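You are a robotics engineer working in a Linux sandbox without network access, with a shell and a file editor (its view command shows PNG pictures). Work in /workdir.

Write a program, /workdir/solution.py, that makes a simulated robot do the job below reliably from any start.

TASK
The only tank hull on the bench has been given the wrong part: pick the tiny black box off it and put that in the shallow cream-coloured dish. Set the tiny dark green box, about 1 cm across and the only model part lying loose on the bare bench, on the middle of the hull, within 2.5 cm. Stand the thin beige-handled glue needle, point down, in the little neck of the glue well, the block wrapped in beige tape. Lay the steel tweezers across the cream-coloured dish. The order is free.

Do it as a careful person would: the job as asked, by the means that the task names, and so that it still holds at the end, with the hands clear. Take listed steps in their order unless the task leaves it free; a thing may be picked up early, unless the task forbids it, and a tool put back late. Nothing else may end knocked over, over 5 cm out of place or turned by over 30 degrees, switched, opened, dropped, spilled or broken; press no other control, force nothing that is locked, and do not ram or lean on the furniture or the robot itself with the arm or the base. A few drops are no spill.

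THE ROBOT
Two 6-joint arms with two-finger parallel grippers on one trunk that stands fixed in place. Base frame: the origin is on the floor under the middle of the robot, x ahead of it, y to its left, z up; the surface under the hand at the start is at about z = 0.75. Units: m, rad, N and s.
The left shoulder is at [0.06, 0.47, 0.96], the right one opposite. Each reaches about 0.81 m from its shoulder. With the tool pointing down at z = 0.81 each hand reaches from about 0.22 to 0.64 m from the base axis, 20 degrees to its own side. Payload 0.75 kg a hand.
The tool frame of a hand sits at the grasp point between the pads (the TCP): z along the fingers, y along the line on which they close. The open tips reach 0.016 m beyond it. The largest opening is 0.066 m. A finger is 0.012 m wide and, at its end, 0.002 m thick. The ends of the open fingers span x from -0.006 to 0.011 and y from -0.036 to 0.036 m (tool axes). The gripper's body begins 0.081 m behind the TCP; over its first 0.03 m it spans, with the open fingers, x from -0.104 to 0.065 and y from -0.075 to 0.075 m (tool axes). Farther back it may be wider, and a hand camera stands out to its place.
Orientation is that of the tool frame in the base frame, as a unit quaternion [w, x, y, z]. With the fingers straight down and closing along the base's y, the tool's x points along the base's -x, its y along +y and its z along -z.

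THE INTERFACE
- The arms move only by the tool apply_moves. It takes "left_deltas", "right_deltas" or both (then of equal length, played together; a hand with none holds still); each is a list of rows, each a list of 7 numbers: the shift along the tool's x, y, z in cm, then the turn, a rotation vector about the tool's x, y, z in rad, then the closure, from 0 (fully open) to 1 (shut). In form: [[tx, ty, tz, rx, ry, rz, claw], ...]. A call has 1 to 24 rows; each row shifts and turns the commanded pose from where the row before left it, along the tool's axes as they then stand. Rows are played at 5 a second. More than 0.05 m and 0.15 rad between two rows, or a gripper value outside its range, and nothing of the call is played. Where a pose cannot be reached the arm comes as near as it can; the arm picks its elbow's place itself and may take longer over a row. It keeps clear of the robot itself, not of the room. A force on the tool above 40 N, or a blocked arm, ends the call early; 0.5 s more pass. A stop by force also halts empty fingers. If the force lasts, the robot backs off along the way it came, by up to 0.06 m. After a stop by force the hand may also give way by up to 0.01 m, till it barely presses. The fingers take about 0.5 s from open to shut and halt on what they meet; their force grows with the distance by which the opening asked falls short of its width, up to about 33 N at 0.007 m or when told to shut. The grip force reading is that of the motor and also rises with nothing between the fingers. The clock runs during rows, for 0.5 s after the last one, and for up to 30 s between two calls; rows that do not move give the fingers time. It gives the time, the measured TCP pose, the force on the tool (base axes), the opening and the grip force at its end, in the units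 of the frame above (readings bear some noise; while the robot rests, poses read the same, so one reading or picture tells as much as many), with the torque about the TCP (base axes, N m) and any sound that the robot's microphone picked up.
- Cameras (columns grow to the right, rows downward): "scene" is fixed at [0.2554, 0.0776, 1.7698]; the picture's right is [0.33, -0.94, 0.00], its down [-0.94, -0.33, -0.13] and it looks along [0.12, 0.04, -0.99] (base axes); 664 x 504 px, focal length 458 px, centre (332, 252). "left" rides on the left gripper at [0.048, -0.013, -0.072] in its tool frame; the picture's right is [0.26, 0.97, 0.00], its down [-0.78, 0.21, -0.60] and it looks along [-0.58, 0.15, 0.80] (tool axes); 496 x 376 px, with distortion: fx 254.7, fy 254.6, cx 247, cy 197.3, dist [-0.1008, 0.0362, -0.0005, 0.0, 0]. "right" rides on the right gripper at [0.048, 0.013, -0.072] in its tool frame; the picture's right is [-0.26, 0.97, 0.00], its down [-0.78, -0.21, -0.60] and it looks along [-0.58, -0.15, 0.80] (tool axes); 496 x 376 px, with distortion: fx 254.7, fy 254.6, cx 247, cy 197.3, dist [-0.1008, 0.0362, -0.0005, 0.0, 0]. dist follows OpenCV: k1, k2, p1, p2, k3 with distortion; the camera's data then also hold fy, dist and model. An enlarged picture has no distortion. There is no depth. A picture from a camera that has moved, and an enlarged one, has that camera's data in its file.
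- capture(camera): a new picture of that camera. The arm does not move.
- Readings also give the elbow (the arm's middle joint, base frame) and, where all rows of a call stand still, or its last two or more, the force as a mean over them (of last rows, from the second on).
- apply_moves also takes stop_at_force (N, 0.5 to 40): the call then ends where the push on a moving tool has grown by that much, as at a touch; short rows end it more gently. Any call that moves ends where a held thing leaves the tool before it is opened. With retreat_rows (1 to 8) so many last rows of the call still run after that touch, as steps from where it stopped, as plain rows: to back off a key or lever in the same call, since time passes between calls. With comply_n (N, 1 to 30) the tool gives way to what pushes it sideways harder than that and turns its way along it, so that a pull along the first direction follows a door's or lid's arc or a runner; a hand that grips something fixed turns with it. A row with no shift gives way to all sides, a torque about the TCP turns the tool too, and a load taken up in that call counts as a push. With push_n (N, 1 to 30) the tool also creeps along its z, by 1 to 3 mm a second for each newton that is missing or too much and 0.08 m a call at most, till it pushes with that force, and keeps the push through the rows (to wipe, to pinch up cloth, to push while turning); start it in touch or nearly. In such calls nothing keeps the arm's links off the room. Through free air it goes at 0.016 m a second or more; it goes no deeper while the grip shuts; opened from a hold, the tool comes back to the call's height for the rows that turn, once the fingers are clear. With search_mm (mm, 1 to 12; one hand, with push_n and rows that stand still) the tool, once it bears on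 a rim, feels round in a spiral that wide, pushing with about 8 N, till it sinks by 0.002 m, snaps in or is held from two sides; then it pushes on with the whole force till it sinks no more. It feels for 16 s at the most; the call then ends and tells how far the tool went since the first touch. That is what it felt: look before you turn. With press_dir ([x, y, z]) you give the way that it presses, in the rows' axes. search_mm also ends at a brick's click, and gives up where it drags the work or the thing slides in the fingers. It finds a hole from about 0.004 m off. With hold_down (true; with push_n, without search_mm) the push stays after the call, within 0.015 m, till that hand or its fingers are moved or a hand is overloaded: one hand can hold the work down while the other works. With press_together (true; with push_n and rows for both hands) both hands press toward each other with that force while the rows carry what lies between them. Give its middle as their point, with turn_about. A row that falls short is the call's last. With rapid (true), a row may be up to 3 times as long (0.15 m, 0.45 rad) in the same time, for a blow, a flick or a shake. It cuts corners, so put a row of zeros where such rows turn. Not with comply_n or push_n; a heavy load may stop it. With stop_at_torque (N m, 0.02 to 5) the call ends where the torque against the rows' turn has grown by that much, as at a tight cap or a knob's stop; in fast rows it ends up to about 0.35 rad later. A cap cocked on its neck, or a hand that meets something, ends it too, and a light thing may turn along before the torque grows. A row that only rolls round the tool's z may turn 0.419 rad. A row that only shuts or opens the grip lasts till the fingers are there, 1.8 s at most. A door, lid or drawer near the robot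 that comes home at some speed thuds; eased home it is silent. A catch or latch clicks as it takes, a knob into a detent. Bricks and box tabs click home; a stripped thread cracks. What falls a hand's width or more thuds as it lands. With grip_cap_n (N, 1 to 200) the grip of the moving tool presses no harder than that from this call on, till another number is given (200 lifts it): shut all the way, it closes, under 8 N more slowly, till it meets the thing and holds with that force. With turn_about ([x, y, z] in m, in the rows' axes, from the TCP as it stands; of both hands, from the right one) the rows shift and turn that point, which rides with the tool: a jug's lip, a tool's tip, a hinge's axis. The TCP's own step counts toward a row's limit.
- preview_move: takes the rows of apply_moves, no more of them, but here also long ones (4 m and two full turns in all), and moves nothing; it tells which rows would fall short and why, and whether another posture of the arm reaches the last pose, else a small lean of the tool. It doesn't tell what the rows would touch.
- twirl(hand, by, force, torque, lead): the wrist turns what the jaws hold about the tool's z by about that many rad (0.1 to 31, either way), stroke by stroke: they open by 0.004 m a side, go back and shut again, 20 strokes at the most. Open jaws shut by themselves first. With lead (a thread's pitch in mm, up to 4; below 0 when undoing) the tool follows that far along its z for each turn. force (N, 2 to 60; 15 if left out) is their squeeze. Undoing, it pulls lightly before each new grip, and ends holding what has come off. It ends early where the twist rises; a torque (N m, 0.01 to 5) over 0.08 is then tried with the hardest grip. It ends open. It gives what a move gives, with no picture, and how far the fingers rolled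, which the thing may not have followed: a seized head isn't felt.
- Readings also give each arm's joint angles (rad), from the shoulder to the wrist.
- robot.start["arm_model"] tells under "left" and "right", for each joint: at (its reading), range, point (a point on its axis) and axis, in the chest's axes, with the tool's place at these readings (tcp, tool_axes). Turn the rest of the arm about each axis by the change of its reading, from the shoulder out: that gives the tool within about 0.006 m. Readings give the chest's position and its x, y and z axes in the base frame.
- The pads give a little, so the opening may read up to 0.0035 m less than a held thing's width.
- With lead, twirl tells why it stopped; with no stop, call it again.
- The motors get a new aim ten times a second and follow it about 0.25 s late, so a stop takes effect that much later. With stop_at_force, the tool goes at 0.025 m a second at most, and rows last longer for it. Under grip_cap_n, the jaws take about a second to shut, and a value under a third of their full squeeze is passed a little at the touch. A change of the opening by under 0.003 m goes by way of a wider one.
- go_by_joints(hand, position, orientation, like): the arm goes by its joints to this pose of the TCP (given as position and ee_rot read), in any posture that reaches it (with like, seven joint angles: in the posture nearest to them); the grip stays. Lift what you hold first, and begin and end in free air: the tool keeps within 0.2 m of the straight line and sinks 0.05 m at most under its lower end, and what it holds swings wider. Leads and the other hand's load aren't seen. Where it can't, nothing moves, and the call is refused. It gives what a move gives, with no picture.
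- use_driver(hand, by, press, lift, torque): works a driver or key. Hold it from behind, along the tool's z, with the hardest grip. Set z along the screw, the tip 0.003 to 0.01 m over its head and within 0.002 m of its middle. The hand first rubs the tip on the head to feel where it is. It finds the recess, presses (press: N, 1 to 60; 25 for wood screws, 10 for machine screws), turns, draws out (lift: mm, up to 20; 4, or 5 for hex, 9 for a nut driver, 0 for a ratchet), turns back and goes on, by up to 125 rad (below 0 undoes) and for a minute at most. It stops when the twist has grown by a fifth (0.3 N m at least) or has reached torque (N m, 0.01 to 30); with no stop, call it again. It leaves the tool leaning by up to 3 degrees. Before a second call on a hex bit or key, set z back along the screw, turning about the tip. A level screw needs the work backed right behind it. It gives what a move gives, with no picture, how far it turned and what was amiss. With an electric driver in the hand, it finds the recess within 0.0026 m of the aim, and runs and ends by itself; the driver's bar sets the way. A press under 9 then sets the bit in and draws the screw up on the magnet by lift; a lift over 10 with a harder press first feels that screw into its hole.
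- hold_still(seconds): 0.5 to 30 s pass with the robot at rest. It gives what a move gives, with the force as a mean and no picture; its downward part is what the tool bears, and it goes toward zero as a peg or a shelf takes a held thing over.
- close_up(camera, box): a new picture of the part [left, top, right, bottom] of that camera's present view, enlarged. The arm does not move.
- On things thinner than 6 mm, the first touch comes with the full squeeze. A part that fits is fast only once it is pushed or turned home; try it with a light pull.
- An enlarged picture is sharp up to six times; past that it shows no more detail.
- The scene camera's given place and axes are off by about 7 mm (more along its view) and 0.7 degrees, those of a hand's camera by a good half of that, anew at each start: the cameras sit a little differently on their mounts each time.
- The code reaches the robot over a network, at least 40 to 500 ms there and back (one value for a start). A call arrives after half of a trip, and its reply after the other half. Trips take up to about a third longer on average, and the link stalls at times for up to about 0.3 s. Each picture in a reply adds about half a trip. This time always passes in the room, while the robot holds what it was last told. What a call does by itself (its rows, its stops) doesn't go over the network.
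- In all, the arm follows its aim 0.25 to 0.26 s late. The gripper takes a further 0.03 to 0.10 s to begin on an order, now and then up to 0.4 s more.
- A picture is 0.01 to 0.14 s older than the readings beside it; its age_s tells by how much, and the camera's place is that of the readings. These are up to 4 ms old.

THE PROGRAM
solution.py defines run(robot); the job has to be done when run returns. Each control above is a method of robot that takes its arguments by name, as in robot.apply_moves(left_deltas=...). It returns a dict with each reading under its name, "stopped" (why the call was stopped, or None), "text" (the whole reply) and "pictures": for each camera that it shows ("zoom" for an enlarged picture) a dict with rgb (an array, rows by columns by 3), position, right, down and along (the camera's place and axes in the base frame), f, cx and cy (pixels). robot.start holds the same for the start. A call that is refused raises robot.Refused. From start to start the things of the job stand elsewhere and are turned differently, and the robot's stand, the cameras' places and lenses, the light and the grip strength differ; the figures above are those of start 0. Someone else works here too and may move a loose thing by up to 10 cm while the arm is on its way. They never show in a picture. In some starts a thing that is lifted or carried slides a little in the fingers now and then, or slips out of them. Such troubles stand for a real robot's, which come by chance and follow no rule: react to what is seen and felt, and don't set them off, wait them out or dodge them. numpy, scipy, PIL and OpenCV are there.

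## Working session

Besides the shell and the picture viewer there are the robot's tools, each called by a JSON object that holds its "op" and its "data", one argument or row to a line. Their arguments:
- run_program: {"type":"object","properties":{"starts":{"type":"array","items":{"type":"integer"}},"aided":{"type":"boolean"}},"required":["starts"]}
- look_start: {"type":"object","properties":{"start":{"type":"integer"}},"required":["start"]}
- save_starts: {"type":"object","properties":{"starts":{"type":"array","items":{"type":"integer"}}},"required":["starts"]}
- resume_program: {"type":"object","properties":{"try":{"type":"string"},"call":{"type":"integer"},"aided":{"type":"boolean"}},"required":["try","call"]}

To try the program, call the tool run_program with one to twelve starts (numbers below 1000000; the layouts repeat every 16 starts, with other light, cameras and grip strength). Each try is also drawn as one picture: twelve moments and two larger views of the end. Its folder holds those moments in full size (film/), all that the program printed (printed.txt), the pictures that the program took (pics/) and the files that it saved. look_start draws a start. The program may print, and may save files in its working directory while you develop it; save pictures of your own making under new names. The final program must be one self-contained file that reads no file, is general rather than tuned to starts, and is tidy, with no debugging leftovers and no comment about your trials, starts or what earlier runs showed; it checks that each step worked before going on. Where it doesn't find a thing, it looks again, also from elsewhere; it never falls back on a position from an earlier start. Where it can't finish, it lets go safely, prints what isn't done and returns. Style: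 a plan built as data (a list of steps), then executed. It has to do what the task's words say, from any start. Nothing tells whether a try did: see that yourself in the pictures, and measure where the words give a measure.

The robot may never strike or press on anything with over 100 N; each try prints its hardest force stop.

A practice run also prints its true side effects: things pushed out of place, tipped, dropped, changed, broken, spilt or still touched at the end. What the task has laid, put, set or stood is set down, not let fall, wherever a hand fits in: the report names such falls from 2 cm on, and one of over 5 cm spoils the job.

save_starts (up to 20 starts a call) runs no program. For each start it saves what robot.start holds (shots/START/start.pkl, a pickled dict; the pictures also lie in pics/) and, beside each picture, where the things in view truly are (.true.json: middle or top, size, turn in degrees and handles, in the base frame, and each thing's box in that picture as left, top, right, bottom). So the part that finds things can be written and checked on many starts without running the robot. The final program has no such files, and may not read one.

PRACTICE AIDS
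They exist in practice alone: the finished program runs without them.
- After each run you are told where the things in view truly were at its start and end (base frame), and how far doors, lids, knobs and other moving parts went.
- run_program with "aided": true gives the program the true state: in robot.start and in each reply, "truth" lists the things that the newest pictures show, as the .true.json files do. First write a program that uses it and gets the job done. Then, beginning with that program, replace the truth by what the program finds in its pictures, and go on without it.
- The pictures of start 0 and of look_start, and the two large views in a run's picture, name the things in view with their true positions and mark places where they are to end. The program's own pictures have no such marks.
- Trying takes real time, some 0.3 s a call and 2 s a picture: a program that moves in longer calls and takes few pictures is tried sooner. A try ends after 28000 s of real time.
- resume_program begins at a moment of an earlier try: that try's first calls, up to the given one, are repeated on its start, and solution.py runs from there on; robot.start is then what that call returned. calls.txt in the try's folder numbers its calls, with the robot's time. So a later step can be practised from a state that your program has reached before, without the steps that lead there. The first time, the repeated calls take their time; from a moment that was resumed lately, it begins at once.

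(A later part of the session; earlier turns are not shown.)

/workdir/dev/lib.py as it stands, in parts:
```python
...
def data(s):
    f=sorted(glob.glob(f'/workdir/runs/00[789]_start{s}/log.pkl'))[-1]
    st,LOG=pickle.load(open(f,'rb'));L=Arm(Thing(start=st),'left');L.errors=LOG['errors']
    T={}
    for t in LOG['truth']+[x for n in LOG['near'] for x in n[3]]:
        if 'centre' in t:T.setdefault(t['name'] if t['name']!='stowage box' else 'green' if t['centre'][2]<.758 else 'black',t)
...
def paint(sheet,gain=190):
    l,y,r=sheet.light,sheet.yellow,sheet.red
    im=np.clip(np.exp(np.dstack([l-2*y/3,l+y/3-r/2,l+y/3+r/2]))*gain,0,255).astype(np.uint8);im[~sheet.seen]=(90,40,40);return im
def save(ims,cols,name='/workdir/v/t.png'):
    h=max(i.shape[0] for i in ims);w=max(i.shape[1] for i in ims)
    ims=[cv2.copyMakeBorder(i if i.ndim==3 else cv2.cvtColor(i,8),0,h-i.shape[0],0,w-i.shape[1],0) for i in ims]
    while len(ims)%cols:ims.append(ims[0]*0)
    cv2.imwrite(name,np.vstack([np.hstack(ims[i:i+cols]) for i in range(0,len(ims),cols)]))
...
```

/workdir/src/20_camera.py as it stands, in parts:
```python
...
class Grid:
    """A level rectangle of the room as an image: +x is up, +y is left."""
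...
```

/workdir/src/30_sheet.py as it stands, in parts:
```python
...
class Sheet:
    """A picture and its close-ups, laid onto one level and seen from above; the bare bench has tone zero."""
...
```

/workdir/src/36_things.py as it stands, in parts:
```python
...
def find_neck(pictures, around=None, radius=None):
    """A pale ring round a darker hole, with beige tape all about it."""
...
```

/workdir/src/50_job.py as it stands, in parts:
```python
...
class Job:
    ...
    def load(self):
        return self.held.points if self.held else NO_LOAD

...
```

```bash
cd /workdir; cat src/40_calib.py; cat dev/lib.py dev/mont.py dev/x3.py dev/x4.py; ls runs runs/011_start0 runs/011_start0/pics | head -120; cat runs/011_start0/printed.txt | tail -40
```

```text
# ---------------------------------------------------------------- calibration

MARK_GRID = Grid(WORK_LOW, WORK_HIGH, 0.001)
MARK_WEIGHTS = np.float32([1.0, 2.5, 2.5])
# Likely sizes of the errors: the joints, the hand camera's place and turn, the scene camera's place and turn.
ERROR_SPREADS = np.r_[[0.02] * 3, [0.04] * 3, [0.004] * 3, [0.007] * 3, 0.007, 0.007, 0.012, [0.01] * 3]


def landmarks(sheet):
    """Pixels of the bench's map with enough pattern round them to be found again."""
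    pattern = sheet.tone * MARK_WEIGHTS
    strength = sum(cv2.cornerMinEigenVal(blur(pattern[..., k], 0.8), 9, 3) for k in range(3))
    grain = np.median(strength[sheet.seen])
    busy = blur((sheet.light < -0.3).astype(np.float32), 30) > 0.5
    strength[~shrink(sheet.seen, 12) | busy] = 0
    strength[:25] = strength[-25:] = strength[:, :25] = strength[:, -25:] = 0
    peaks = np.argwhere((strength == cv2.dilate(strength, disc(6))) & (strength > 2.5 * grain))[:, ::-1]
    return peaks[np.argsort(-strength[peaks[:, 1], peaks[:, 0]])[:450]]


def rough_shift(chart, view):
    """How far a hand picture has to slide over the map to fit it as a whole."""
    def small(sheet):
        pattern = np.clip(sheet.tone, -1.0, [0.0, 1.0, 1.0]).astype(np.float32) * MARK_WEIGHTS
        return cv2.resize(pattern, None, fx=0.25, fy=0.25, interpolation=cv2.INTER_AREA)

    reach = 20
    near = view.seen & (np.linalg.norm(view.grid.points() - view.eye, axis=-1) < 1.5 * (view.eye[2] - BENCH))
    weight = cv2.resize(near.astype(np.float32), None, fx=0.25, fy=0.25, interpolation=cv2.INTER_AREA)
    padded = cv2.copyMakeBorder(small(chart), *[reach] * 4, cv2.BORDER_CONSTANT, value=0)
    fit = np.nan_to_num(cv2.matchTemplate(padded, small(view), cv2.TM_CCOEFF_NORMED, mask=weight), posinf=0)
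    column, row = cv2.minMaxLoc(fit)[3]
    return -0.004 * np.array([row - reach, column - reach, 0.0])


def find_marks(chart, marks, camera, reach, half=8):
    """Which landmarks this hand picture shows, and at which pixels."""
    view = Sheet(MARK_GRID, BENCH, [camera])
    wanted, shown = chart.tone * MARK_WEIGHTS, view.tone * MARK_WEIGHTS
    whole = cv2.erode(view.seen.astype(np.uint8), np.ones((2 * half + 1,) * 2, np.uint8)) > 0
    near = np.linalg.norm(MARK_GRID.world(marks) - camera.p, axis=1) < 2.2 * (camera.p[2] - BENCH)
    found, places = [], []
    for index in np.flatnonzero(near & whole[marks[:, 1], marks[:, 0]]):
        u, v = marks[index]
        span = half + reach
        fit = cv2.matchTemplate(shown[v - span:v + span + 1, u - span:u + span + 1],
                                wanted[v - half:v + half + 1, u - half:u + half + 1], cv2.TM_CCOEFF_NORMED)
        fit[~whole[v - reach:v + reach + 1, u - reach:u + reach + 1]] = -1
        _, best, _, (x, y) = cv2.minMaxLoc(fit)
        if best > 0.7 and 0 < x < 2 * reach and 0 < y < 2 * reach and fit[y - 1:y + 2, x - 1:x + 2].min() > -1:
            fine = [0.5 * (a - b) / (a - 2 * best + b - 1e-9) for a, b in (fit[y, [x - 1, x + 1]], fit[[y - 1, y + 1], x])]
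            found.append(index)
            places.append((u + x - reach + fine[0], v + y - reach + fine[1]))
    return np.array(found, int), camera.project(MARK_GRID.world(np.reshape(places, (-1, 2))))


def adjust(misses, spreads, values, heights, owners, tolerances):
    """Robust least squares over the camera errors (`values`) and the landmarks' heights."""
    count, rows = len(values), np.arange(2 * len(owners))
    for tolerance in tolerances:
        if tolerance <= 3:
            levels = np.arange(0, 0.042, 0.001)
            costs = [np.bincount(owners, np.log1p((misses(values, np.full(len(heights), level)) ** 2).sum(1) / tolerance ** 2),
                                 len(heights)) + (level > 0) for level in levels]
            heights = levels[np.argmin(costs, axis=0)] * (np.bincount(owners, minlength=len(heights)) > 1)
        miss = misses(values, heights)
        J = np.zeros((len(rows), count + len(heights)))
        for k, step in enumerate(np.diag(spreads) * 1e-3):
            J[:, k] = (misses(values + step, heights) - miss).ravel() / step[k]
        J[rows, count + np.repeat(owners, 2)] = (misses(values, heights + 1e-5) - miss).ravel() / 1e-5
        weight = np.repeat(4 / (1 + (miss ** 2).sum(1) / tolerance ** 2) ** 1.5, 2)
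        prior = np.r_[1 / spreads ** 2, 2 / ((0.0005 * tolerance) ** 2 + heights ** 2)]
        step = np.linalg.solve(J.T @ (J * weight[:, None]) + np.diag(prior),
                               -J.T @ (weight * miss.ravel()) - prior * np.r_[values, heights])
        values, heights = values + step[:count], heights + step[count:]
    return values, heights


def calibrate(arm, scene, views):
    """Set the arm's errors so that its views agree with the map; returns the scene camera's error."""
    def fit(values, sightings, tolerances):
        def misses(trial, heights):
            points = scene[0].shifted(trial[12:]).on_level(pixels, BENCH + heights)
            return np.concatenate([arm.true_camera(view, trial[:12]).project(points[found]) - places
                                   for view, (found, places) in zip(views, sightings)])

        owners = np.concatenate([found for found, _ in sightings])
        values, heights = adjust(misses, ERROR_SPREADS, values, np.zeros(len(marks)), owners, tolerances)
        return values, int((np.linalg.norm(misses(values, heights), axis=1) < 1.5).sum())

    values, agreeing = np.zeros(len(ERROR_SPREADS)), 0
    for rough in (True, False):
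        chart = Sheet(MARK_GRID, BENCH, [camera.shifted(values[12:]) for camera in scene])
        marks = landmarks(chart)
        pixels = scene[0].shifted(values[12:]).project(MARK_GRID.world(marks))
        placed = [arm.true_camera(view, values[:12]) for view in views]
        if rough:
            placed = [view.placed(view.p + rough_shift(chart, Sheet(MARK_GRID, BENCH, [view])), view.R) for view in placed]
        sightings = [find_marks(chart, marks, view, 14 if rough else 8) for view in placed]
        values, agreeing = fit(values, sightings, [40, 20, 10, 5, 3, 2, 1.5] if rough else [5, 3, 2, 1.5, 1, 1, 1])
    arm.errors = values[:12]
    return values[12:], agreeing


import pickle,sys,numpy as np,time,os,glob,cv2
sys.path.insert(0,'/workdir')
from solution import *
np.set_printoptions(linewidth=200,suppress=True,precision=2)
def cam(d):
    c=Camera.__new__(Camera);c.__dict__=dict(d)
    if c.rgb.dtype==np.float16:c.rgb=c.rgb.astype(np.float32)
    return c
def remask(arm,camera,gap=0.066):
    p,R=arm.true_pose(camera.q);hidden=np.zeros(camera.rgb.shape[:2],np.uint8)
    for finger in finger_corners(gap,spare=0.001):
        outline=camera.project(p+between(finger[:-4])@R.T)
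        cv2.fillConvexPoly(hidden,cv2.convexHull(np.clip(outline,-3000,3000).astype(np.int32)),1)
    camera.usable=~grow(hidden,2);return camera
def data(s):
    f=sorted(glob.glob(f'/workdir/runs/00[789]_start{s}/log.pkl'))[-1]
    st,LOG=pickle.load(open(f,'rb'));L=Arm(Thing(start=st),'left');L.errors=LOG['errors']
    T={}
    for t in LOG['truth']+[x for n in LOG['near'] for x in n[3]]:
        if 'centre' in t:T.setdefault(t['name'] if t['name']!='stowage box' else 'green' if t['centre'][2]<.758 else 'black',t)
    return Thing(st=st,L=L,T=T,LOG=LOG,whole=cam(LOG['whole']).shifted(LOG['scene']),tiles=[cam(d).shifted(LOG['scene']) for d in [LOG['whole']]+LOG['tiles']],
       views=[remask(L,L.true_camera(cam(d))) for d in LOG['views']],near={k:[remask(L,cam(c)),expose_like(remask(L,cam(z)),cam(c))] for k,c,z,t in LOG['near']})
def paint(sheet,gain=190):
    l,y,r=sheet.light,sheet.yellow,sheet.red
    im=np.clip(np.exp(np.dstack([l-2*y/3,l+y/3-r/2,l+y/3+r/2]))*gain,0,255).astype(np.uint8);im[~sheet.seen]=(90,40,40);return im
def save(ims,cols,name='/workdir/v/t.png'):
    h=max(i.shape[0] for i in ims);w=max(i.shape[1] for i in ims)
    ims=[cv2.copyMakeBorder(i if i.ndim==3 else cv2.cvtColor(i,8),0,h-i.shape[0],0,w-i.shape[1],0) for i in ims]
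    while len(ims)%cols:ims.append(ims[0]*0)
    cv2.imwrite(name,np.vstack([np.hstack(ims[i:i+cols]) for i in range(0,len(ims),cols)]))
import json
def pic(f):
    d=json.load(open(f[:-4]+'.json'));d=d.get('camera',d) if isinstance(d.get('camera'),dict) else d
    d['rgb']=cv2.imread(f)[...,::-1].copy();return d
def handpic(L,f):
    c=Camera(pic(f));R=c.R@L.mount[1].T;p=c.p-R@L.mount[0]
    e=L.errors;L.errors=np.zeros(12);c.q=L.posture(p+R@TIP,R,-1);L.errors=e
    return c
import sys,cv2,numpy as np
out=sys.argv[1];cols=int(sys.argv[2]);W=int(sys.argv[3]);fs=sys.argv[4:]
ims=[]
for f in fs:
    i=cv2.imread(f);H=int(W*0.76);s=min(W/i.shape[1],H/i.shape[0])
    i=cv2.resize(i,None,fx=s,fy=s,interpolation=cv2.INTER_AREA if s<1 else cv2.INTER_CUBIC)
    c=np.zeros((H,W,3),np.uint8);c[:i.shape[0],:i.shape[1]]=i[:H,:W]
    t=f.split('/');t=(t[1]+' ' if len(t)>2 else '')+t[-1]
    cv2.putText(c,t,(3,12),0,0.4,(0,0,0),3);cv2.putText(c,t,(3,12),0,0.4,(0,255,255),1);ims.append(c)
while len(ims)%cols:ims.append(ims[0]*0)
cv2.imwrite(out,np.vstack([np.hstack(ims[i:i+cols]) for i in range(0,len(ims),cols)]))
import pickle,time
TOUR=[((0.46,0.27),0,0,0),((0.36,0.2),-20,-15,15),((0.32,0.13),-90,-30,0),((0.32,0.13),-60,-10,-15),((0.43,0.17),-90,0,0),((0.38,0.15),-150,-10,0),
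      ((0.38,0.15),45,-10,10),((0.38,0.15),90,-20,0),((0.32,0.13),0,-30,0),((0.36,0.10),-30,25,0),((0.35,0.12),-75,25,0),((0.42,0.22),-100,0,25),((0.40,0.20),-45,0,-25)]
def view_pose(point,distance,R,slant=0.25):
    sight=R@unit([-slant,0.1,0.95])
    return point-distance*sight-R@[0.044,-0.013,-0.088]
def slim(c):
    d=dict(c.__dict__);d['rgb']=np.clip(d['rgb'],0,400).astype(np.float16) if d['rgb'].dtype!=np.uint8 else d['rgb'];return d
def run(robot):
    L,R=Arm(robot,'left'),Arm(robot,'right');LOG={}
    CEIL=[block((0,0),9,0.89)]
    travel(R,np.array([0.3,-0.5,1.0]),tool_axes(0),CEIL)
    travel(L,np.array([0.2,0.72,0.98]),tool_axes(1.06),CEIL)
    rep=robot.capture(camera='scene');whole=Camera(rep['pictures']['scene'])
    LOG['truth']=rep['truth']+robot.start['truth']
    tiles=scene_tiles(robot,whole,WORK_LOW,WORK_HIGH)
    LOG['whole']=slim(whole);LOG['tiles']=[slim(t) for t in tiles]
    views=[]
    for i,(X,f,p,r) in enumerate(TOUR):
        Rr=tool_axes(*np.radians([f,p,r]));X=at_height(X,BENCH)
        tip=min((view_pose(X,d,Rr,0.25 if p<20 else 0.1) for d in np.arange(.2,.5,.005)),key=lambda t:abs(t[2]-0.925))
        try: travel(L,tip,Rr,CEIL)
        except Trouble as e: print(i,e);continue
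        views.append(L.look())
    t=time.process_time()
    err,n=calibrate(L,whole,tiles,views);print('cal',n,round(time.process_time()-t),np.degrees(L.errors[:6]).round(1))
    LOG['views']=[slim(v) for v in views];LOG['errors']=L.errors;LOG['scene']=err;LOG['near']=[]
    T={}
    for t in robot.capture(camera='scene')['truth']+LOG['truth']:
        if 'centre' in t:T.setdefault(t['name'] if t['name']!='stowage box' else 'green' if t['centre'][2]<.758 else 'black',t)
    C={k:np.array(t['centre']) for k,t in T.items()}
    blocks=[block(C[k],.035,.89) for k in('glue bottle','glue remover bottle')]+[block(C['taped glue well'],.06,.79),block((0,0),9,.77)]
    for k,dist,fs,pitch in[('black',.125,[-90,90],0),('green',.125,[0,-60],0),('taped flap dish',.19,[0,-60],0),('steel tweezers',.21,[T['steel tweezers']['yaw']%180-90,0,30,60],0),('glue needle',.15,[-90],-30),('taped glue well',.15,[-90,-60],-15)]:
        done=False
        for pp in(pitch,pitch+15,pitch+30):
          for f in fs:
            Rr=tool_axes(*np.radians([f,pp,0]));tip=view_pose(C[k]+(.02*UP if 'well' in k else 0),dist,Rr)
            if done or clearance(tip+np.r_[BODY_POINTS,finger_points(.066)]@Rr.T,blocks)<.012:continue
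            try: travel(L,tip,Rr,blocks)
            except Trouble as e: continue
            c=L.look();u=c.project(C[k]+(.02*UP if 'well' in k else 0));w=np.array([62,47]) if k in('black','green','taped glue well') else np.array([124,94])
            u=np.clip(u,w,(496,376)-w).astype(int)
            z=L.look([int(a) for a in(*(u-w),*(u+w))]);LOG['near'].append((k,slim(c),slim(z),robot.capture(camera='scene')['truth']));done=True
        if not done:print('no view',k)
    travel(L,np.array([0.3,0.3,1.0]),tool_axes(0),blocks)
    pickle.dump((robot.start,LOG),open('log.pkl','wb'))
DEBUG=True
def run(robot):
    job=Job(robot);job.calibrate();job.survey()
    for name,pick,put in[('black box',pick_box,put_in_dish),('green box',pick_box,put_on_hull),('tweezers',pick_tweezers,lay_tweezers)]:
        print('==',name)
        try: pick(job,name);put(job,name)
        except Trouble as e:
            print('TROUBLE',e);lift(job,.02)
            if job.held:return
    job.survey()
runs:
002_start0
003_start0
004_start0
004_start5
005_start0
006_start0
006_start12
006_start2
006_start6
007_start0
007_start5
008_start1
008_start10
008_start11
008_start12
008_start13
008_start2
008_start3
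008_start4
008_start6
008_start7
008_start8
008_start9
009_start14
009_start15
010_start0
011_start0
011_start2

runs/011_start0:
calls.txt
film
film.png
log.pkl
pics
printed.txt
solution.py

runs/011_start0/pics:
000_left.json
000_left.png
000_right.json
000_right.png
000_scene.json
000_scene.png
004_scene.json
004_scene.png
005_zoom.json
005_zoom.png
006_zoom.json
006_zoom.png
007_zoom.json
007_zoom.png
008_zoom.json
008_zoom.png
009_zoom.json
009_zoom.png
010_zoom.json
010_zoom.png
011_zoom.json
011_zoom.png
012_zoom.json
012_zoom.png
013_zoom.json
013_zoom.png
016_left.json
016_left.png
018_left.json
018_left.png
021_left.json
021_left.png
023_left.json
023_left.png
025_left.json
025_left.png
028_left.json
028_left.png
032_left.json
032_left.png
035_left.json
035_left.png
037_left.json
037_left.png
040_left.json
040_left.png
042_left.json
042_left.png
045_left.json
045_left.png
047_left.json
047_left.png
050_scene.json
050_scene.png
051_zoom.json
051_zoom.png
052_zoom.json
052_zoom.png
053_zoom.json
053_zoom.png
054_zoom.json
054_zoom.png
055_zoom.json
055_zoom.png
056_zoom.json
056_zoom.png
057_zoom.json
057_zoom.png
058_zoom.json
058_zoom.png
059_zoom.json
059_zoom.png
063_left.json
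063_left.png
064_zoom.json
064_zoom.png
075_left.json
075_left.png
076_zoom.json
076_zoom.png
cal 594 [ 0.8  0.1  0.  -1.9 -1.1  1.5]
  see hull (array([0.4303, 0.1699, 0.763 ]), 0, 1.0, '')
  see dish (array([0.4969, 0.2862, 0.763 ]), 0, 0.98, '')
  see well (array([0.3284, 0.0056, 0.789 ]), 0, 0.89, '')
  see black box (array([0.4328, 0.1695, 0.763 ]), -90, np.float64(0.1), False)
  see green box (array([0.3915, 0.276 , 0.75  ]), -45, np.float64(1.0), False)
  see tweezers (array([0.6706, 0.192 , 0.753 ]), 151, 0.99, False)
  see needle (array([0.3231, 0.1139, 0.752 ]), 90, 0.93, False)
  axes [270. -10.   0.] 0.43
  see needle (array([0.3229, 0.1144, 0.752 ]), 90, 0.97, False)
  axes [270. -10.   0.] 0.43
  gap 0.0031 11.5
  gap 0.0031 11.3
neck None None
[ 0.28330593 -0.12474588  0.91058391] [ 1.0074618  -0.00439705  2.12726325 -0.04420174  0.53173392  0.07927612]
neck r [0.9 9.9 0. ] 0.8640902837117513
0 [([0.325, 0.005, 0.83], 66.0, 1, [0.797, 0.864])]
0.016 [([0.325, 0.005, 0.815], 66.0, 0, [0.781, 0.849])]
0.024 [([0.326, 0.007, 0.808], 66.0, 0, [0.774, 0.841])]
0.03 [([0.326, 0.006, 0.801], 66.0, 0, [0.767, 0.835])]
[([0.328, 0.001, 0.788], 66.0, 15, [0.754, 0.821])]
[([0.328, 0.001, 0.788], 66.0, 15, [0.754, 0.821])]
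  see hull (array([0.4302, 0.1698, 0.763 ]), 0, 1.0, '')
  see dish (array([0.4969, 0.2862, 0.763 ]), 0, 0.98, '')
  see well (array([0.3283, 0.0056, 0.789 ]), 0, 0.89, '')
  see black box (array([0.4326, 0.1695, 0.763 ]), -90, np.float64(0.1), False)
  see green box (array([0.3914, 0.2761, 0.75  ]), -45, np.float64(1.0), False)
  see tweezers (array([0.6706, 0.192 , 0.753 ]), 151, 0.99, False)
  see needle None
```

View /workdir/start0/pics/000_scene.png

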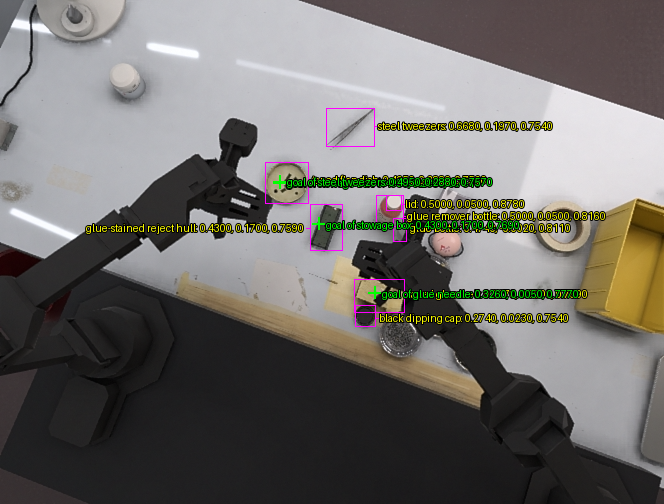

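```bash
cd /workdir; export OMP_NUM_THREADS=1 OPENBLAS_NUM_THREADS=1; cat > dev/an8.py <<'E'
from lib import *
st,LOG=pickle.load(open('/workdir/runs/011_start0/log.pkl','rb'))
ims=[]
for tag,P,pose,T in LOG['pics']:
    if tag in('lifted','off','r0','r0.016','end'):
        for d in P:
            im=np.clip(d['rgb'].astype(np.float32),0,255).astype(np.uint8)[...,::-1].copy()
            cv2.putText(im,tag,(3,14),0,.5,(0,255,255),1);ims.append(im)
print(len(ims))
save(ims,4)
E
cd dev; python an8.py
```

```text
12
```

View /workdir/v/t.png

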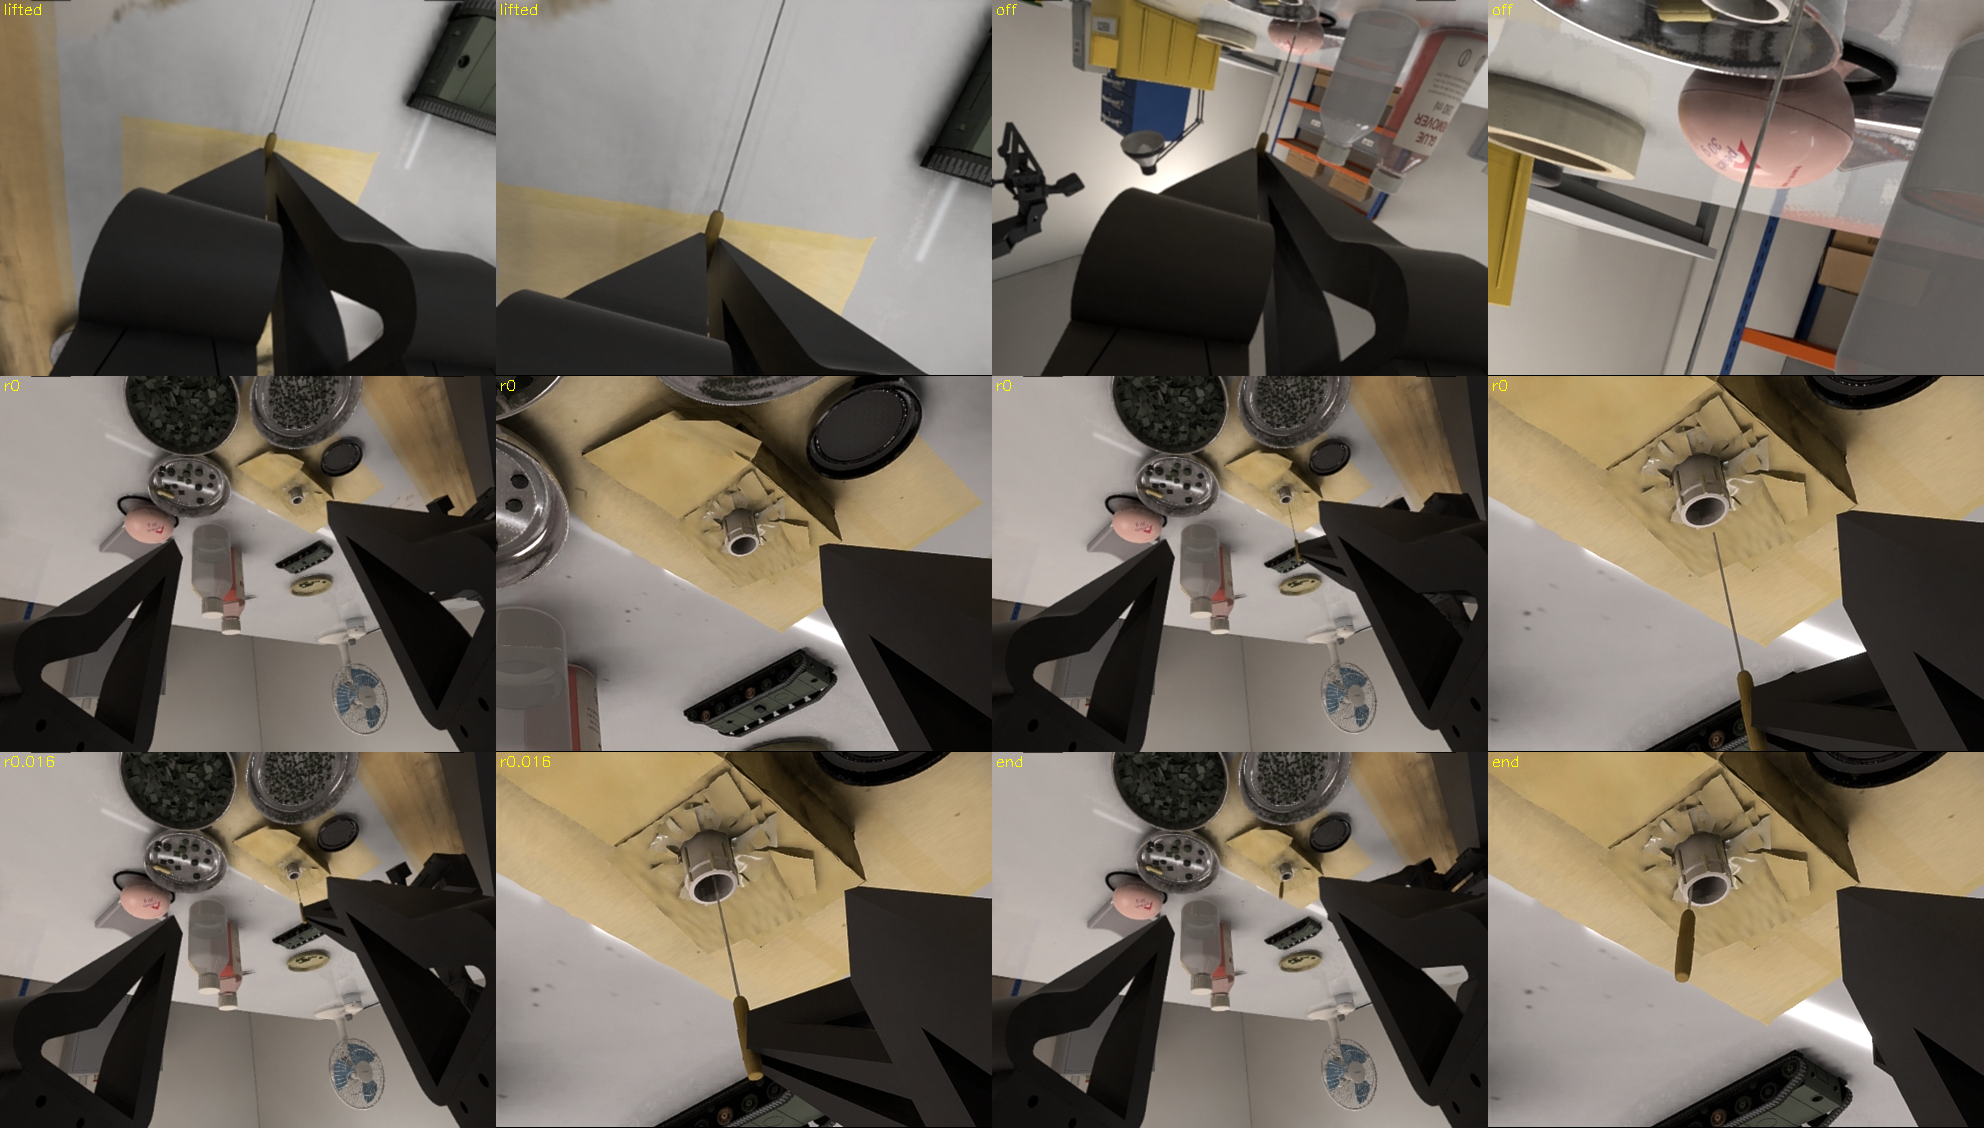

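```bash
cd /workdir/dev; export OMP_NUM_THREADS=1 OPENBLAS_NUM_THREADS=1; cat > an9.py <<'E'
from lib import *
np.set_printoptions(linewidth=220,suppress=True,precision=1,formatter={'float':lambda x:'%6.1f'%x})
st,LOG=pickle.load(open('/workdir/runs/011_start0/log.pkl','rb'))
for q0,c0,path,c,q in LOG['moves']:
    print('%2d'%len(path),'want',np.clip((path[-1]-q0)*1e3,-999,999),'lead',(c-q)*1e3,'short',(path[-1]-q)*1e3)
E
python an9.py
```

```text
17 want [-999.0 -178.7  195.1   -0.6  -25.2 -483.4] lead [   5.5  -28.0   -1.2  -18.5    1.1    9.4] short [   9.5    1.0  -16.2  -19.1   11.1   15.4]
21 want [ 999.0  514.4 -466.3  -18.7  -52.3  524.4] lead [  -0.0    7.6   -9.2   -0.6   -2.4   -6.3] short [  -7.8    0.2   -1.4    4.4   -3.5  -17.1]
 7 want [ 365.6  330.1 -494.6  -94.4  515.5  -31.0] lead [   3.0    2.1    1.0    1.8   -4.8   -6.4] short [   0.8   -5.5   10.2    2.4   -7.8   -5.4]
13 want [ 247.7  288.1 -487.4 -151.5  309.6 -999.0] lead [   0.5  -10.5   18.1    9.1  -10.5   -0.8] short [  -2.5  -12.6   17.2    7.3   -6.3    5.5]
 9 want [-381.9 -447.5  737.4  461.1 -514.5  236.9] lead [  -4.3  -33.3    4.6   12.5   -3.7   -3.6] short [  -3.3    1.6   -8.6    1.6    6.9   -4.8]
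 7 want [ -85.7 -138.3  193.8 -198.2 -299.1 -615.2] lead [  -1.2  -34.2   11.1    1.0   -7.9   -4.5] short [   3.1   -0.8    4.0   -8.5   -2.1   -0.3]
11 want [ 225.1  -77.5  131.7 -190.3  -76.1 -765.1] lead [   2.3  -29.2    6.6    6.1   -5.2   -7.4] short [   1.4    5.0   -4.5    5.1    2.6   -2.8]
33 want [-185.7  394.0 -639.1  348.4  462.5  999.0] lead [  -1.4   -1.7    8.5    7.7   -8.7    2.4] short [  -0.8    5.9    3.7   -3.4   -5.3    5.9]
10 want [-147.9 -490.7  828.9  189.7 -680.5  492.5] lead [  -2.3  -27.8    4.7    5.0   -1.8    6.3] short [  -0.8   -0.9   -4.7   -2.7    7.3    3.9]
16 want [ 123.7  670.0 -999.0   -9.5  973.9 -999.0] lead [   3.8    1.4    1.2    4.5   -1.3   -5.2] short [   2.1    3.5   -2.9    1.1    0.7   -1.8]
13 want [ 409.2 -793.8  999.0 -677.3 -999.0   11.6] lead [   2.7  -25.7    4.5    4.7   -3.8   -3.5] short [  -1.1    0.6   -0.4    0.5   -0.1   -9.1]
12 want [-362.9  -93.1  114.8  680.9  -10.8 -999.0] lead [  -4.7  -23.4    8.4   16.9   -0.9   -9.4] short [  -2.8    2.3    3.9   10.4    3.0   -0.5]
 8 want [ 101.0 -173.1  195.7 -726.4    6.5  127.1] lead [   3.8  -19.8    6.0    0.9    4.4   -3.3] short [   2.3    3.6   -2.4   -7.8    3.9    0.4]
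14 want [-501.2  611.5 -799.9  765.2  729.6  138.0] lead [  -2.1    6.3   -5.2    1.9    5.5    1.7] short [   1.7    2.3   -6.9  -11.9    1.2    5.0]
20 want [-999.0 -602.4  522.8 -367.9 -122.8  531.8] lead [   3.1  -26.1   -5.0  -21.0    2.3   10.6] short [   5.2   -7.2   -8.3  -17.1    1.8    8.9]
27 want [ 999.0  751.4 -462.3 -123.4 -156.2 -540.2] lead [   1.4   10.7  -10.4    9.4   -3.2  -12.2] short [  -5.2    7.3   -1.9   25.3   -5.5   -8.5]
 3 want [   0.7  104.3  -17.9   21.3  -84.2   17.0] lead [   3.0    5.7   -9.4   12.4   -4.0    1.1] short [   0.8   -5.0    1.1   10.5   -0.8   -6.1]
 5 want [   0.8   31.4    4.7    8.2  -40.6   -1.1] lead [   2.9    3.1    0.9    9.8   -7.5   -7.2] short [  -0.1   -2.6    6.2   -2.7   -3.4    6.9]
 3 want [  -0.1   -2.6    6.2   -2.7   -3.4    6.9] lead [   2.6  -28.7    5.0    9.2   -1.8   -6.6] short [  -0.5   -2.4    4.1   10.0    5.7  -10.6]
 3 want [  -0.5   -2.4    4.1   10.0    5.7  -10.6] lead [   2.4  -30.6    9.0   13.8   -2.3  -12.2] short [  -0.6   -2.0    4.0    0.1   -6.9   -0.7]
 5 want [  -0.6   14.7    4.5   -1.0  -23.9    1.5] lead [   1.4    6.5    9.1   10.4   -8.9   -6.1] short [  -1.6    3.4    0.1    0.8   -4.4    1.2]
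 6 want [   0.0  -50.6   -4.2    3.4   54.4   -7.0] lead [   2.3  -34.9   -7.6   11.2    5.3   -8.0] short [  -0.9   -4.3   -2.4   -2.6    7.5    4.2]
28 want [ 274.3  -82.1  722.9  627.5 -999.0  386.8] lead [  10.9    7.8   -6.5    5.5   -9.1   13.8] short [   8.0    6.4    1.1   -2.6   -7.6   19.0]
 3 want [   8.0    6.4    1.1   -2.6   -7.6   19.0] lead [   9.9    3.2    7.0    7.0   -0.2   15.6] short [  -1.0   -4.6   -1.5    1.5    8.9    8.7]
 7 want [ -48.6   32.4 -124.8  -29.2   90.5  -21.6] lead [   7.8    0.7   -0.7    7.1    4.6   10.5] short [   4.8   -2.5    6.5    0.0   -1.2   10.1]
 3 want [   4.8   -2.5    6.5    0.0   -1.2   10.2] lead [  11.1  -34.8    9.3    6.6   -2.5   10.9] short [  -0.7    0.4   -0.3   -0.4   -1.8   -8.7]
 6 want [  -0.7   52.5  -14.4  -10.3  -35.5   11.5] lead [   5.6    3.2   -0.7    1.7   -6.6   13.1] short [  -1.9    2.4    0.1   -5.3   -4.2    2.2]
 5 want [  -1.9   28.6   -8.0   -9.7  -20.3   11.5] lead [   5.1    7.2   -6.2   -3.5   -5.0   15.1] short [  -2.3    6.3   -5.4  -10.6   -2.5    4.2]
 4 want [  -2.3   26.0  -12.0  -13.7  -14.3   10.9] lead [   5.9    4.7   -4.0   -2.2   -5.2   14.1] short [  -1.6    3.8   -3.2   -9.3   -2.7    3.2]
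 4 want [  49.5  -56.7  144.4   25.3  -86.4   36.5] lead [  12.1  -28.8    8.7    6.2   -9.6   12.6] short [   1.0    6.0   -0.6   -4.6   -7.2    1.7]
 5 want [  -2.0 -172.6   41.2   23.5  105.7  -71.9] lead [   8.7  -33.1    8.1   13.3    3.9   -0.5] short [   0.8   -4.3   -0.6    6.5    2.1   -8.2]
29 want [-999.0 -678.9 -289.7 -530.6  999.0  181.9] lead [   8.5  -32.1   -1.4  -19.7   -2.5   18.9] short [  -0.2    0.9   -0.1  -27.0   -6.3    9.6]
```

```bash
cd /workdir/dev; export OMP_NUM_THREADS=1 OPENBLAS_NUM_THREADS=1; cat > an10.py <<'E'
from lib import *
ims=[]
for s in range(16):
    D=data(s);T=D.T
    w=T['taped glue well'];n=T['glue needle'];k=find_neck(D.tiles)
    if s==0:print(w,n,list(T))
    print(s,'well',w['centre'],w['yaw'],'neck',k.at.round(3).tolist(),'needle',n['centre'],n['yaw'],'bottles',T['glue bottle']['centre'][:2],T['glue remover bottle']['centre'][:2])
    sh=Sheet(Grid((.22,-.12),(.52,.22),.0007),.765,D.tiles);im=paint(sh);cv2.putText(im,str(s),(3,14),0,.5,(0,0,255),1);ims.append(im)
save(ims,4)
E
python an10.py
```

```text
{'name': 'taped glue well', 'centre': [0.327, 0.0, 0.769], 'size': [0.111, 0.058, 0.039], 'yaw': -90.0, 'tilt': 0, 'foot_top_z': [0.75, 0.789]} {'name': 'glue needle', 'centre': [0.32, 0.136, 0.752], 'size': [0.004, 0.004, 0.068], 'yaw': 0.0, 'tilt': 90, 'foot_top_z': [0.75, 0.754]} ['glue needle', 'taped glue well', 'black', 'green', 'glue-stained reject hull', 'steel tweezers', 'taped flap dish', 'counting scale', 'reject bin', 'hatch dish', 'masking tape', 'dial', 'lid', 'glue bottle', 'glue remover bottle', 'hatch cover', 'black dipping cap', 'mud flap', 'spare wheel', 'tweezer arm', 'tow hook', 'hook dish']
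0 well [0.327, 0.0, 0.769] -90.0 neck [0.328, 0.006, 0.789] needle [0.32, 0.136, 0.752] 0.0 bottles [0.474, -0.002] [0.5, 0.05]Traceback (most recent call last):
  File "/workdir/dev/an10.py", line 7, in <module>
    print(s,'well',w['centre'],w['yaw'],'neck',k.at.round(3).tolist(),'needle',n['centre'],n['yaw'],'bottles',T['glue bottle']['centre'][:2],T['glue remover bottle']['centre'][:2])
                                                                                                                                             ~^^^^^^^^^^^^^^^^^^^^^^^
KeyError: 'glue remover bottle'
```

View /workdir/v/t.png

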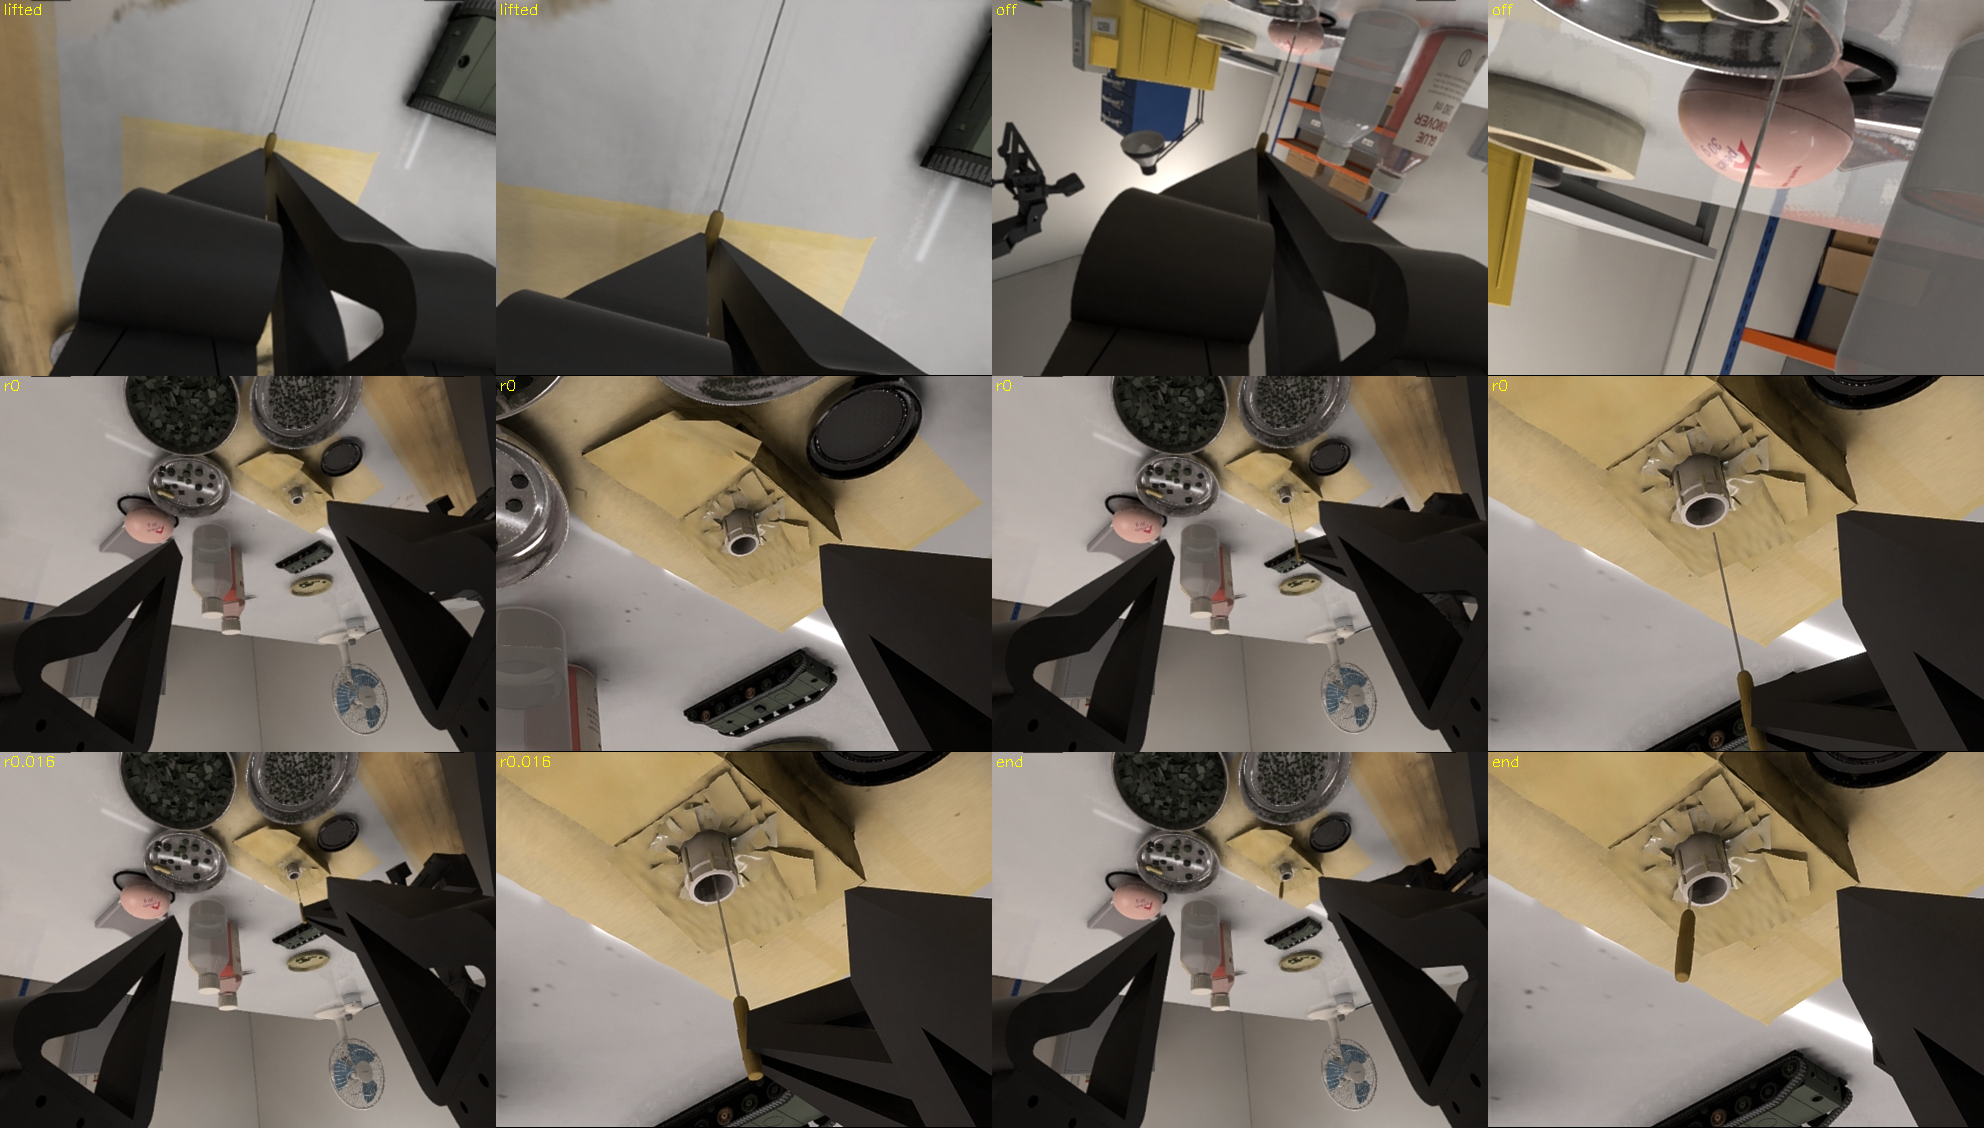

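```bash
cd /workdir/dev; export OMP_NUM_THREADS=1 OPENBLAS_NUM_THREADS=1; sed -i "s/,'bottles',.*$/,'bottles',[T[b]['centre'][:2] for b in('glue bottle','glue remover bottle') if b in T])/" an10.py; sed -i 's/,.0007),.765/,.001),.765/' an10.py; python an10.py | tail -16
```

```text
0 well [0.327, 0.0, 0.769] -90.0 neck [0.328, 0.006, 0.789] needle [0.32, 0.136, 0.752] 0.0 bottles [[0.474, -0.002], [0.5, 0.05]]
1 well [0.327, 0.0, 0.769] -90.0 neck [0.334, 0.004, 0.789] needle [0.32, 0.136, 0.752] 0.0 bottles [[0.474, -0.002]]
2 well [0.366, 0.051, 0.769] 82.0 neck [0.382, 0.044, 0.789] needle [0.32, 0.136, 0.752] 0.0 bottles [[0.474, -0.002]]
3 well [0.327, 0.0, 0.769] -90.0 neck [0.337, 0.005, 0.789] needle [0.32, 0.136, 0.752] 0.0 bottles [[0.474, -0.002], [0.5, 0.05]]
4 well [0.327, 0.0, 0.769] -90.0 neck [0.316, 0.001, 0.789] needle [0.32, 0.136, 0.752] 0.0 bottles [[0.474, -0.002], [0.5, 0.05]]
5 well [0.327, 0.0, 0.769] -90.0 neck [0.331, 0.008, 0.789] needle [0.32, 0.136, 0.752] 0.0 bottles [[0.474, -0.002], [0.5, 0.05]]
6 well [0.327, 0.0, 0.769] -90.0 neck [0.318, 0.003, 0.789] needle [0.32, 0.136, 0.752] 0.0 bottles [[0.474, -0.002], [0.5, 0.05]]
7 well [0.327, 0.0, 0.769] -90.0 neck [0.329, 0.003, 0.789] needle [0.32, 0.136, 0.752] 0.0 bottles [[0.474, -0.002], [0.5, 0.05]]
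8 well [0.327, 0.0, 0.769] -90.0 neck [0.328, 0.005, 0.789] needle [0.32, 0.136, 0.752] 0.0 bottles [[0.474, -0.002]]
9 well [0.356, 0.043, 0.769] 4.0 neck [0.346, 0.043, 0.789] needle [0.32, 0.136, 0.752] 0.0 bottles [[0.474, -0.002], [0.5, 0.05]]
10 well [0.327, 0.0, 0.769] -90.0 neck [0.326, 0.006, 0.789] needle [0.32, 0.136, 0.752] 0.0 bottles [[0.474, -0.002], [0.5, 0.05]]
11 well [0.327, 0.0, 0.769] -90.0 neck [0.328, 0.005, 0.789] needle [0.32, 0.136, 0.752] 0.0 bottles [[0.474, -0.002]]
12 well [0.327, 0.05, 0.769] -90.0 neck [0.332, 0.058, 0.789] needle [0.32, 0.186, 0.752] 0.0 bottles []
13 well [0.327, 0.0, 0.769] -90.0 neck [0.326, 0.006, 0.789] needle [0.32, 0.136, 0.752] 0.0 bottles [[0.474, -0.002], [0.5, 0.05]]
14 well [0.327, 0.0, 0.769] -90.0 neck [0.319, 0.002, 0.789] needle [0.32, 0.136, 0.752] 0.0 bottles [[0.474, -0.002], [0.5, 0.05]]
15 well [0.327, 0.0, 0.769] -90.0 neck [0.32, 0.004, 0.789] needle [0.32, 0.136, 0.752] 0.0 bottles [[0.474, -0.002], [0.5, 0.05]]
```

View /workdir/v/t.png

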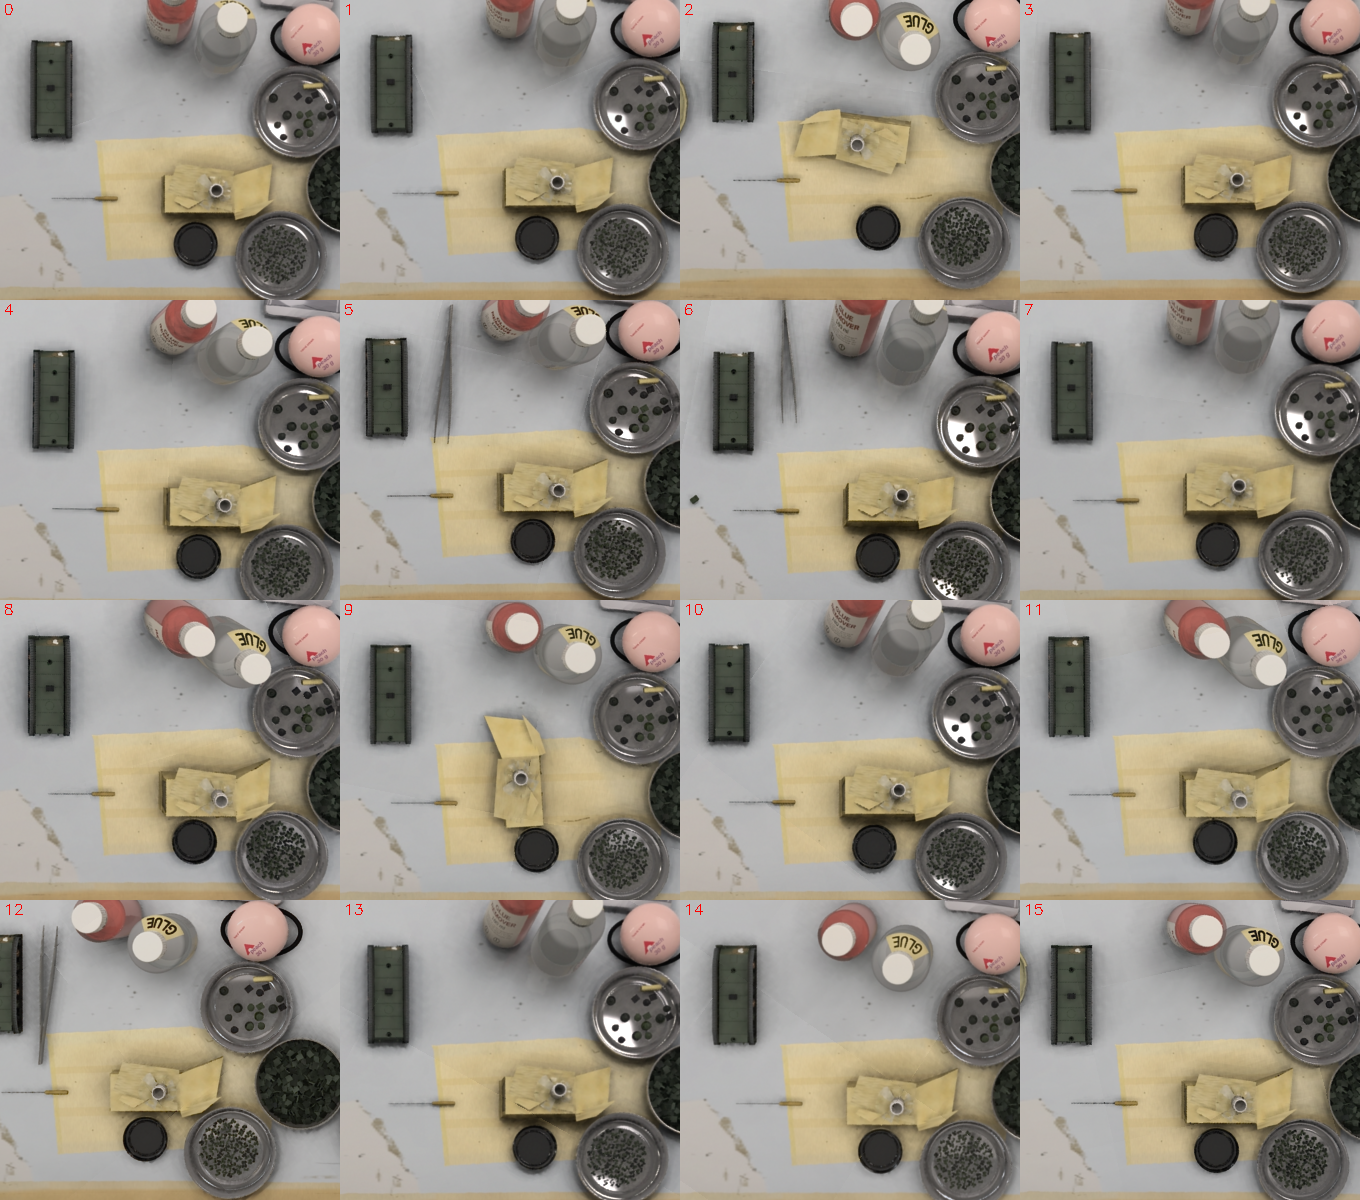

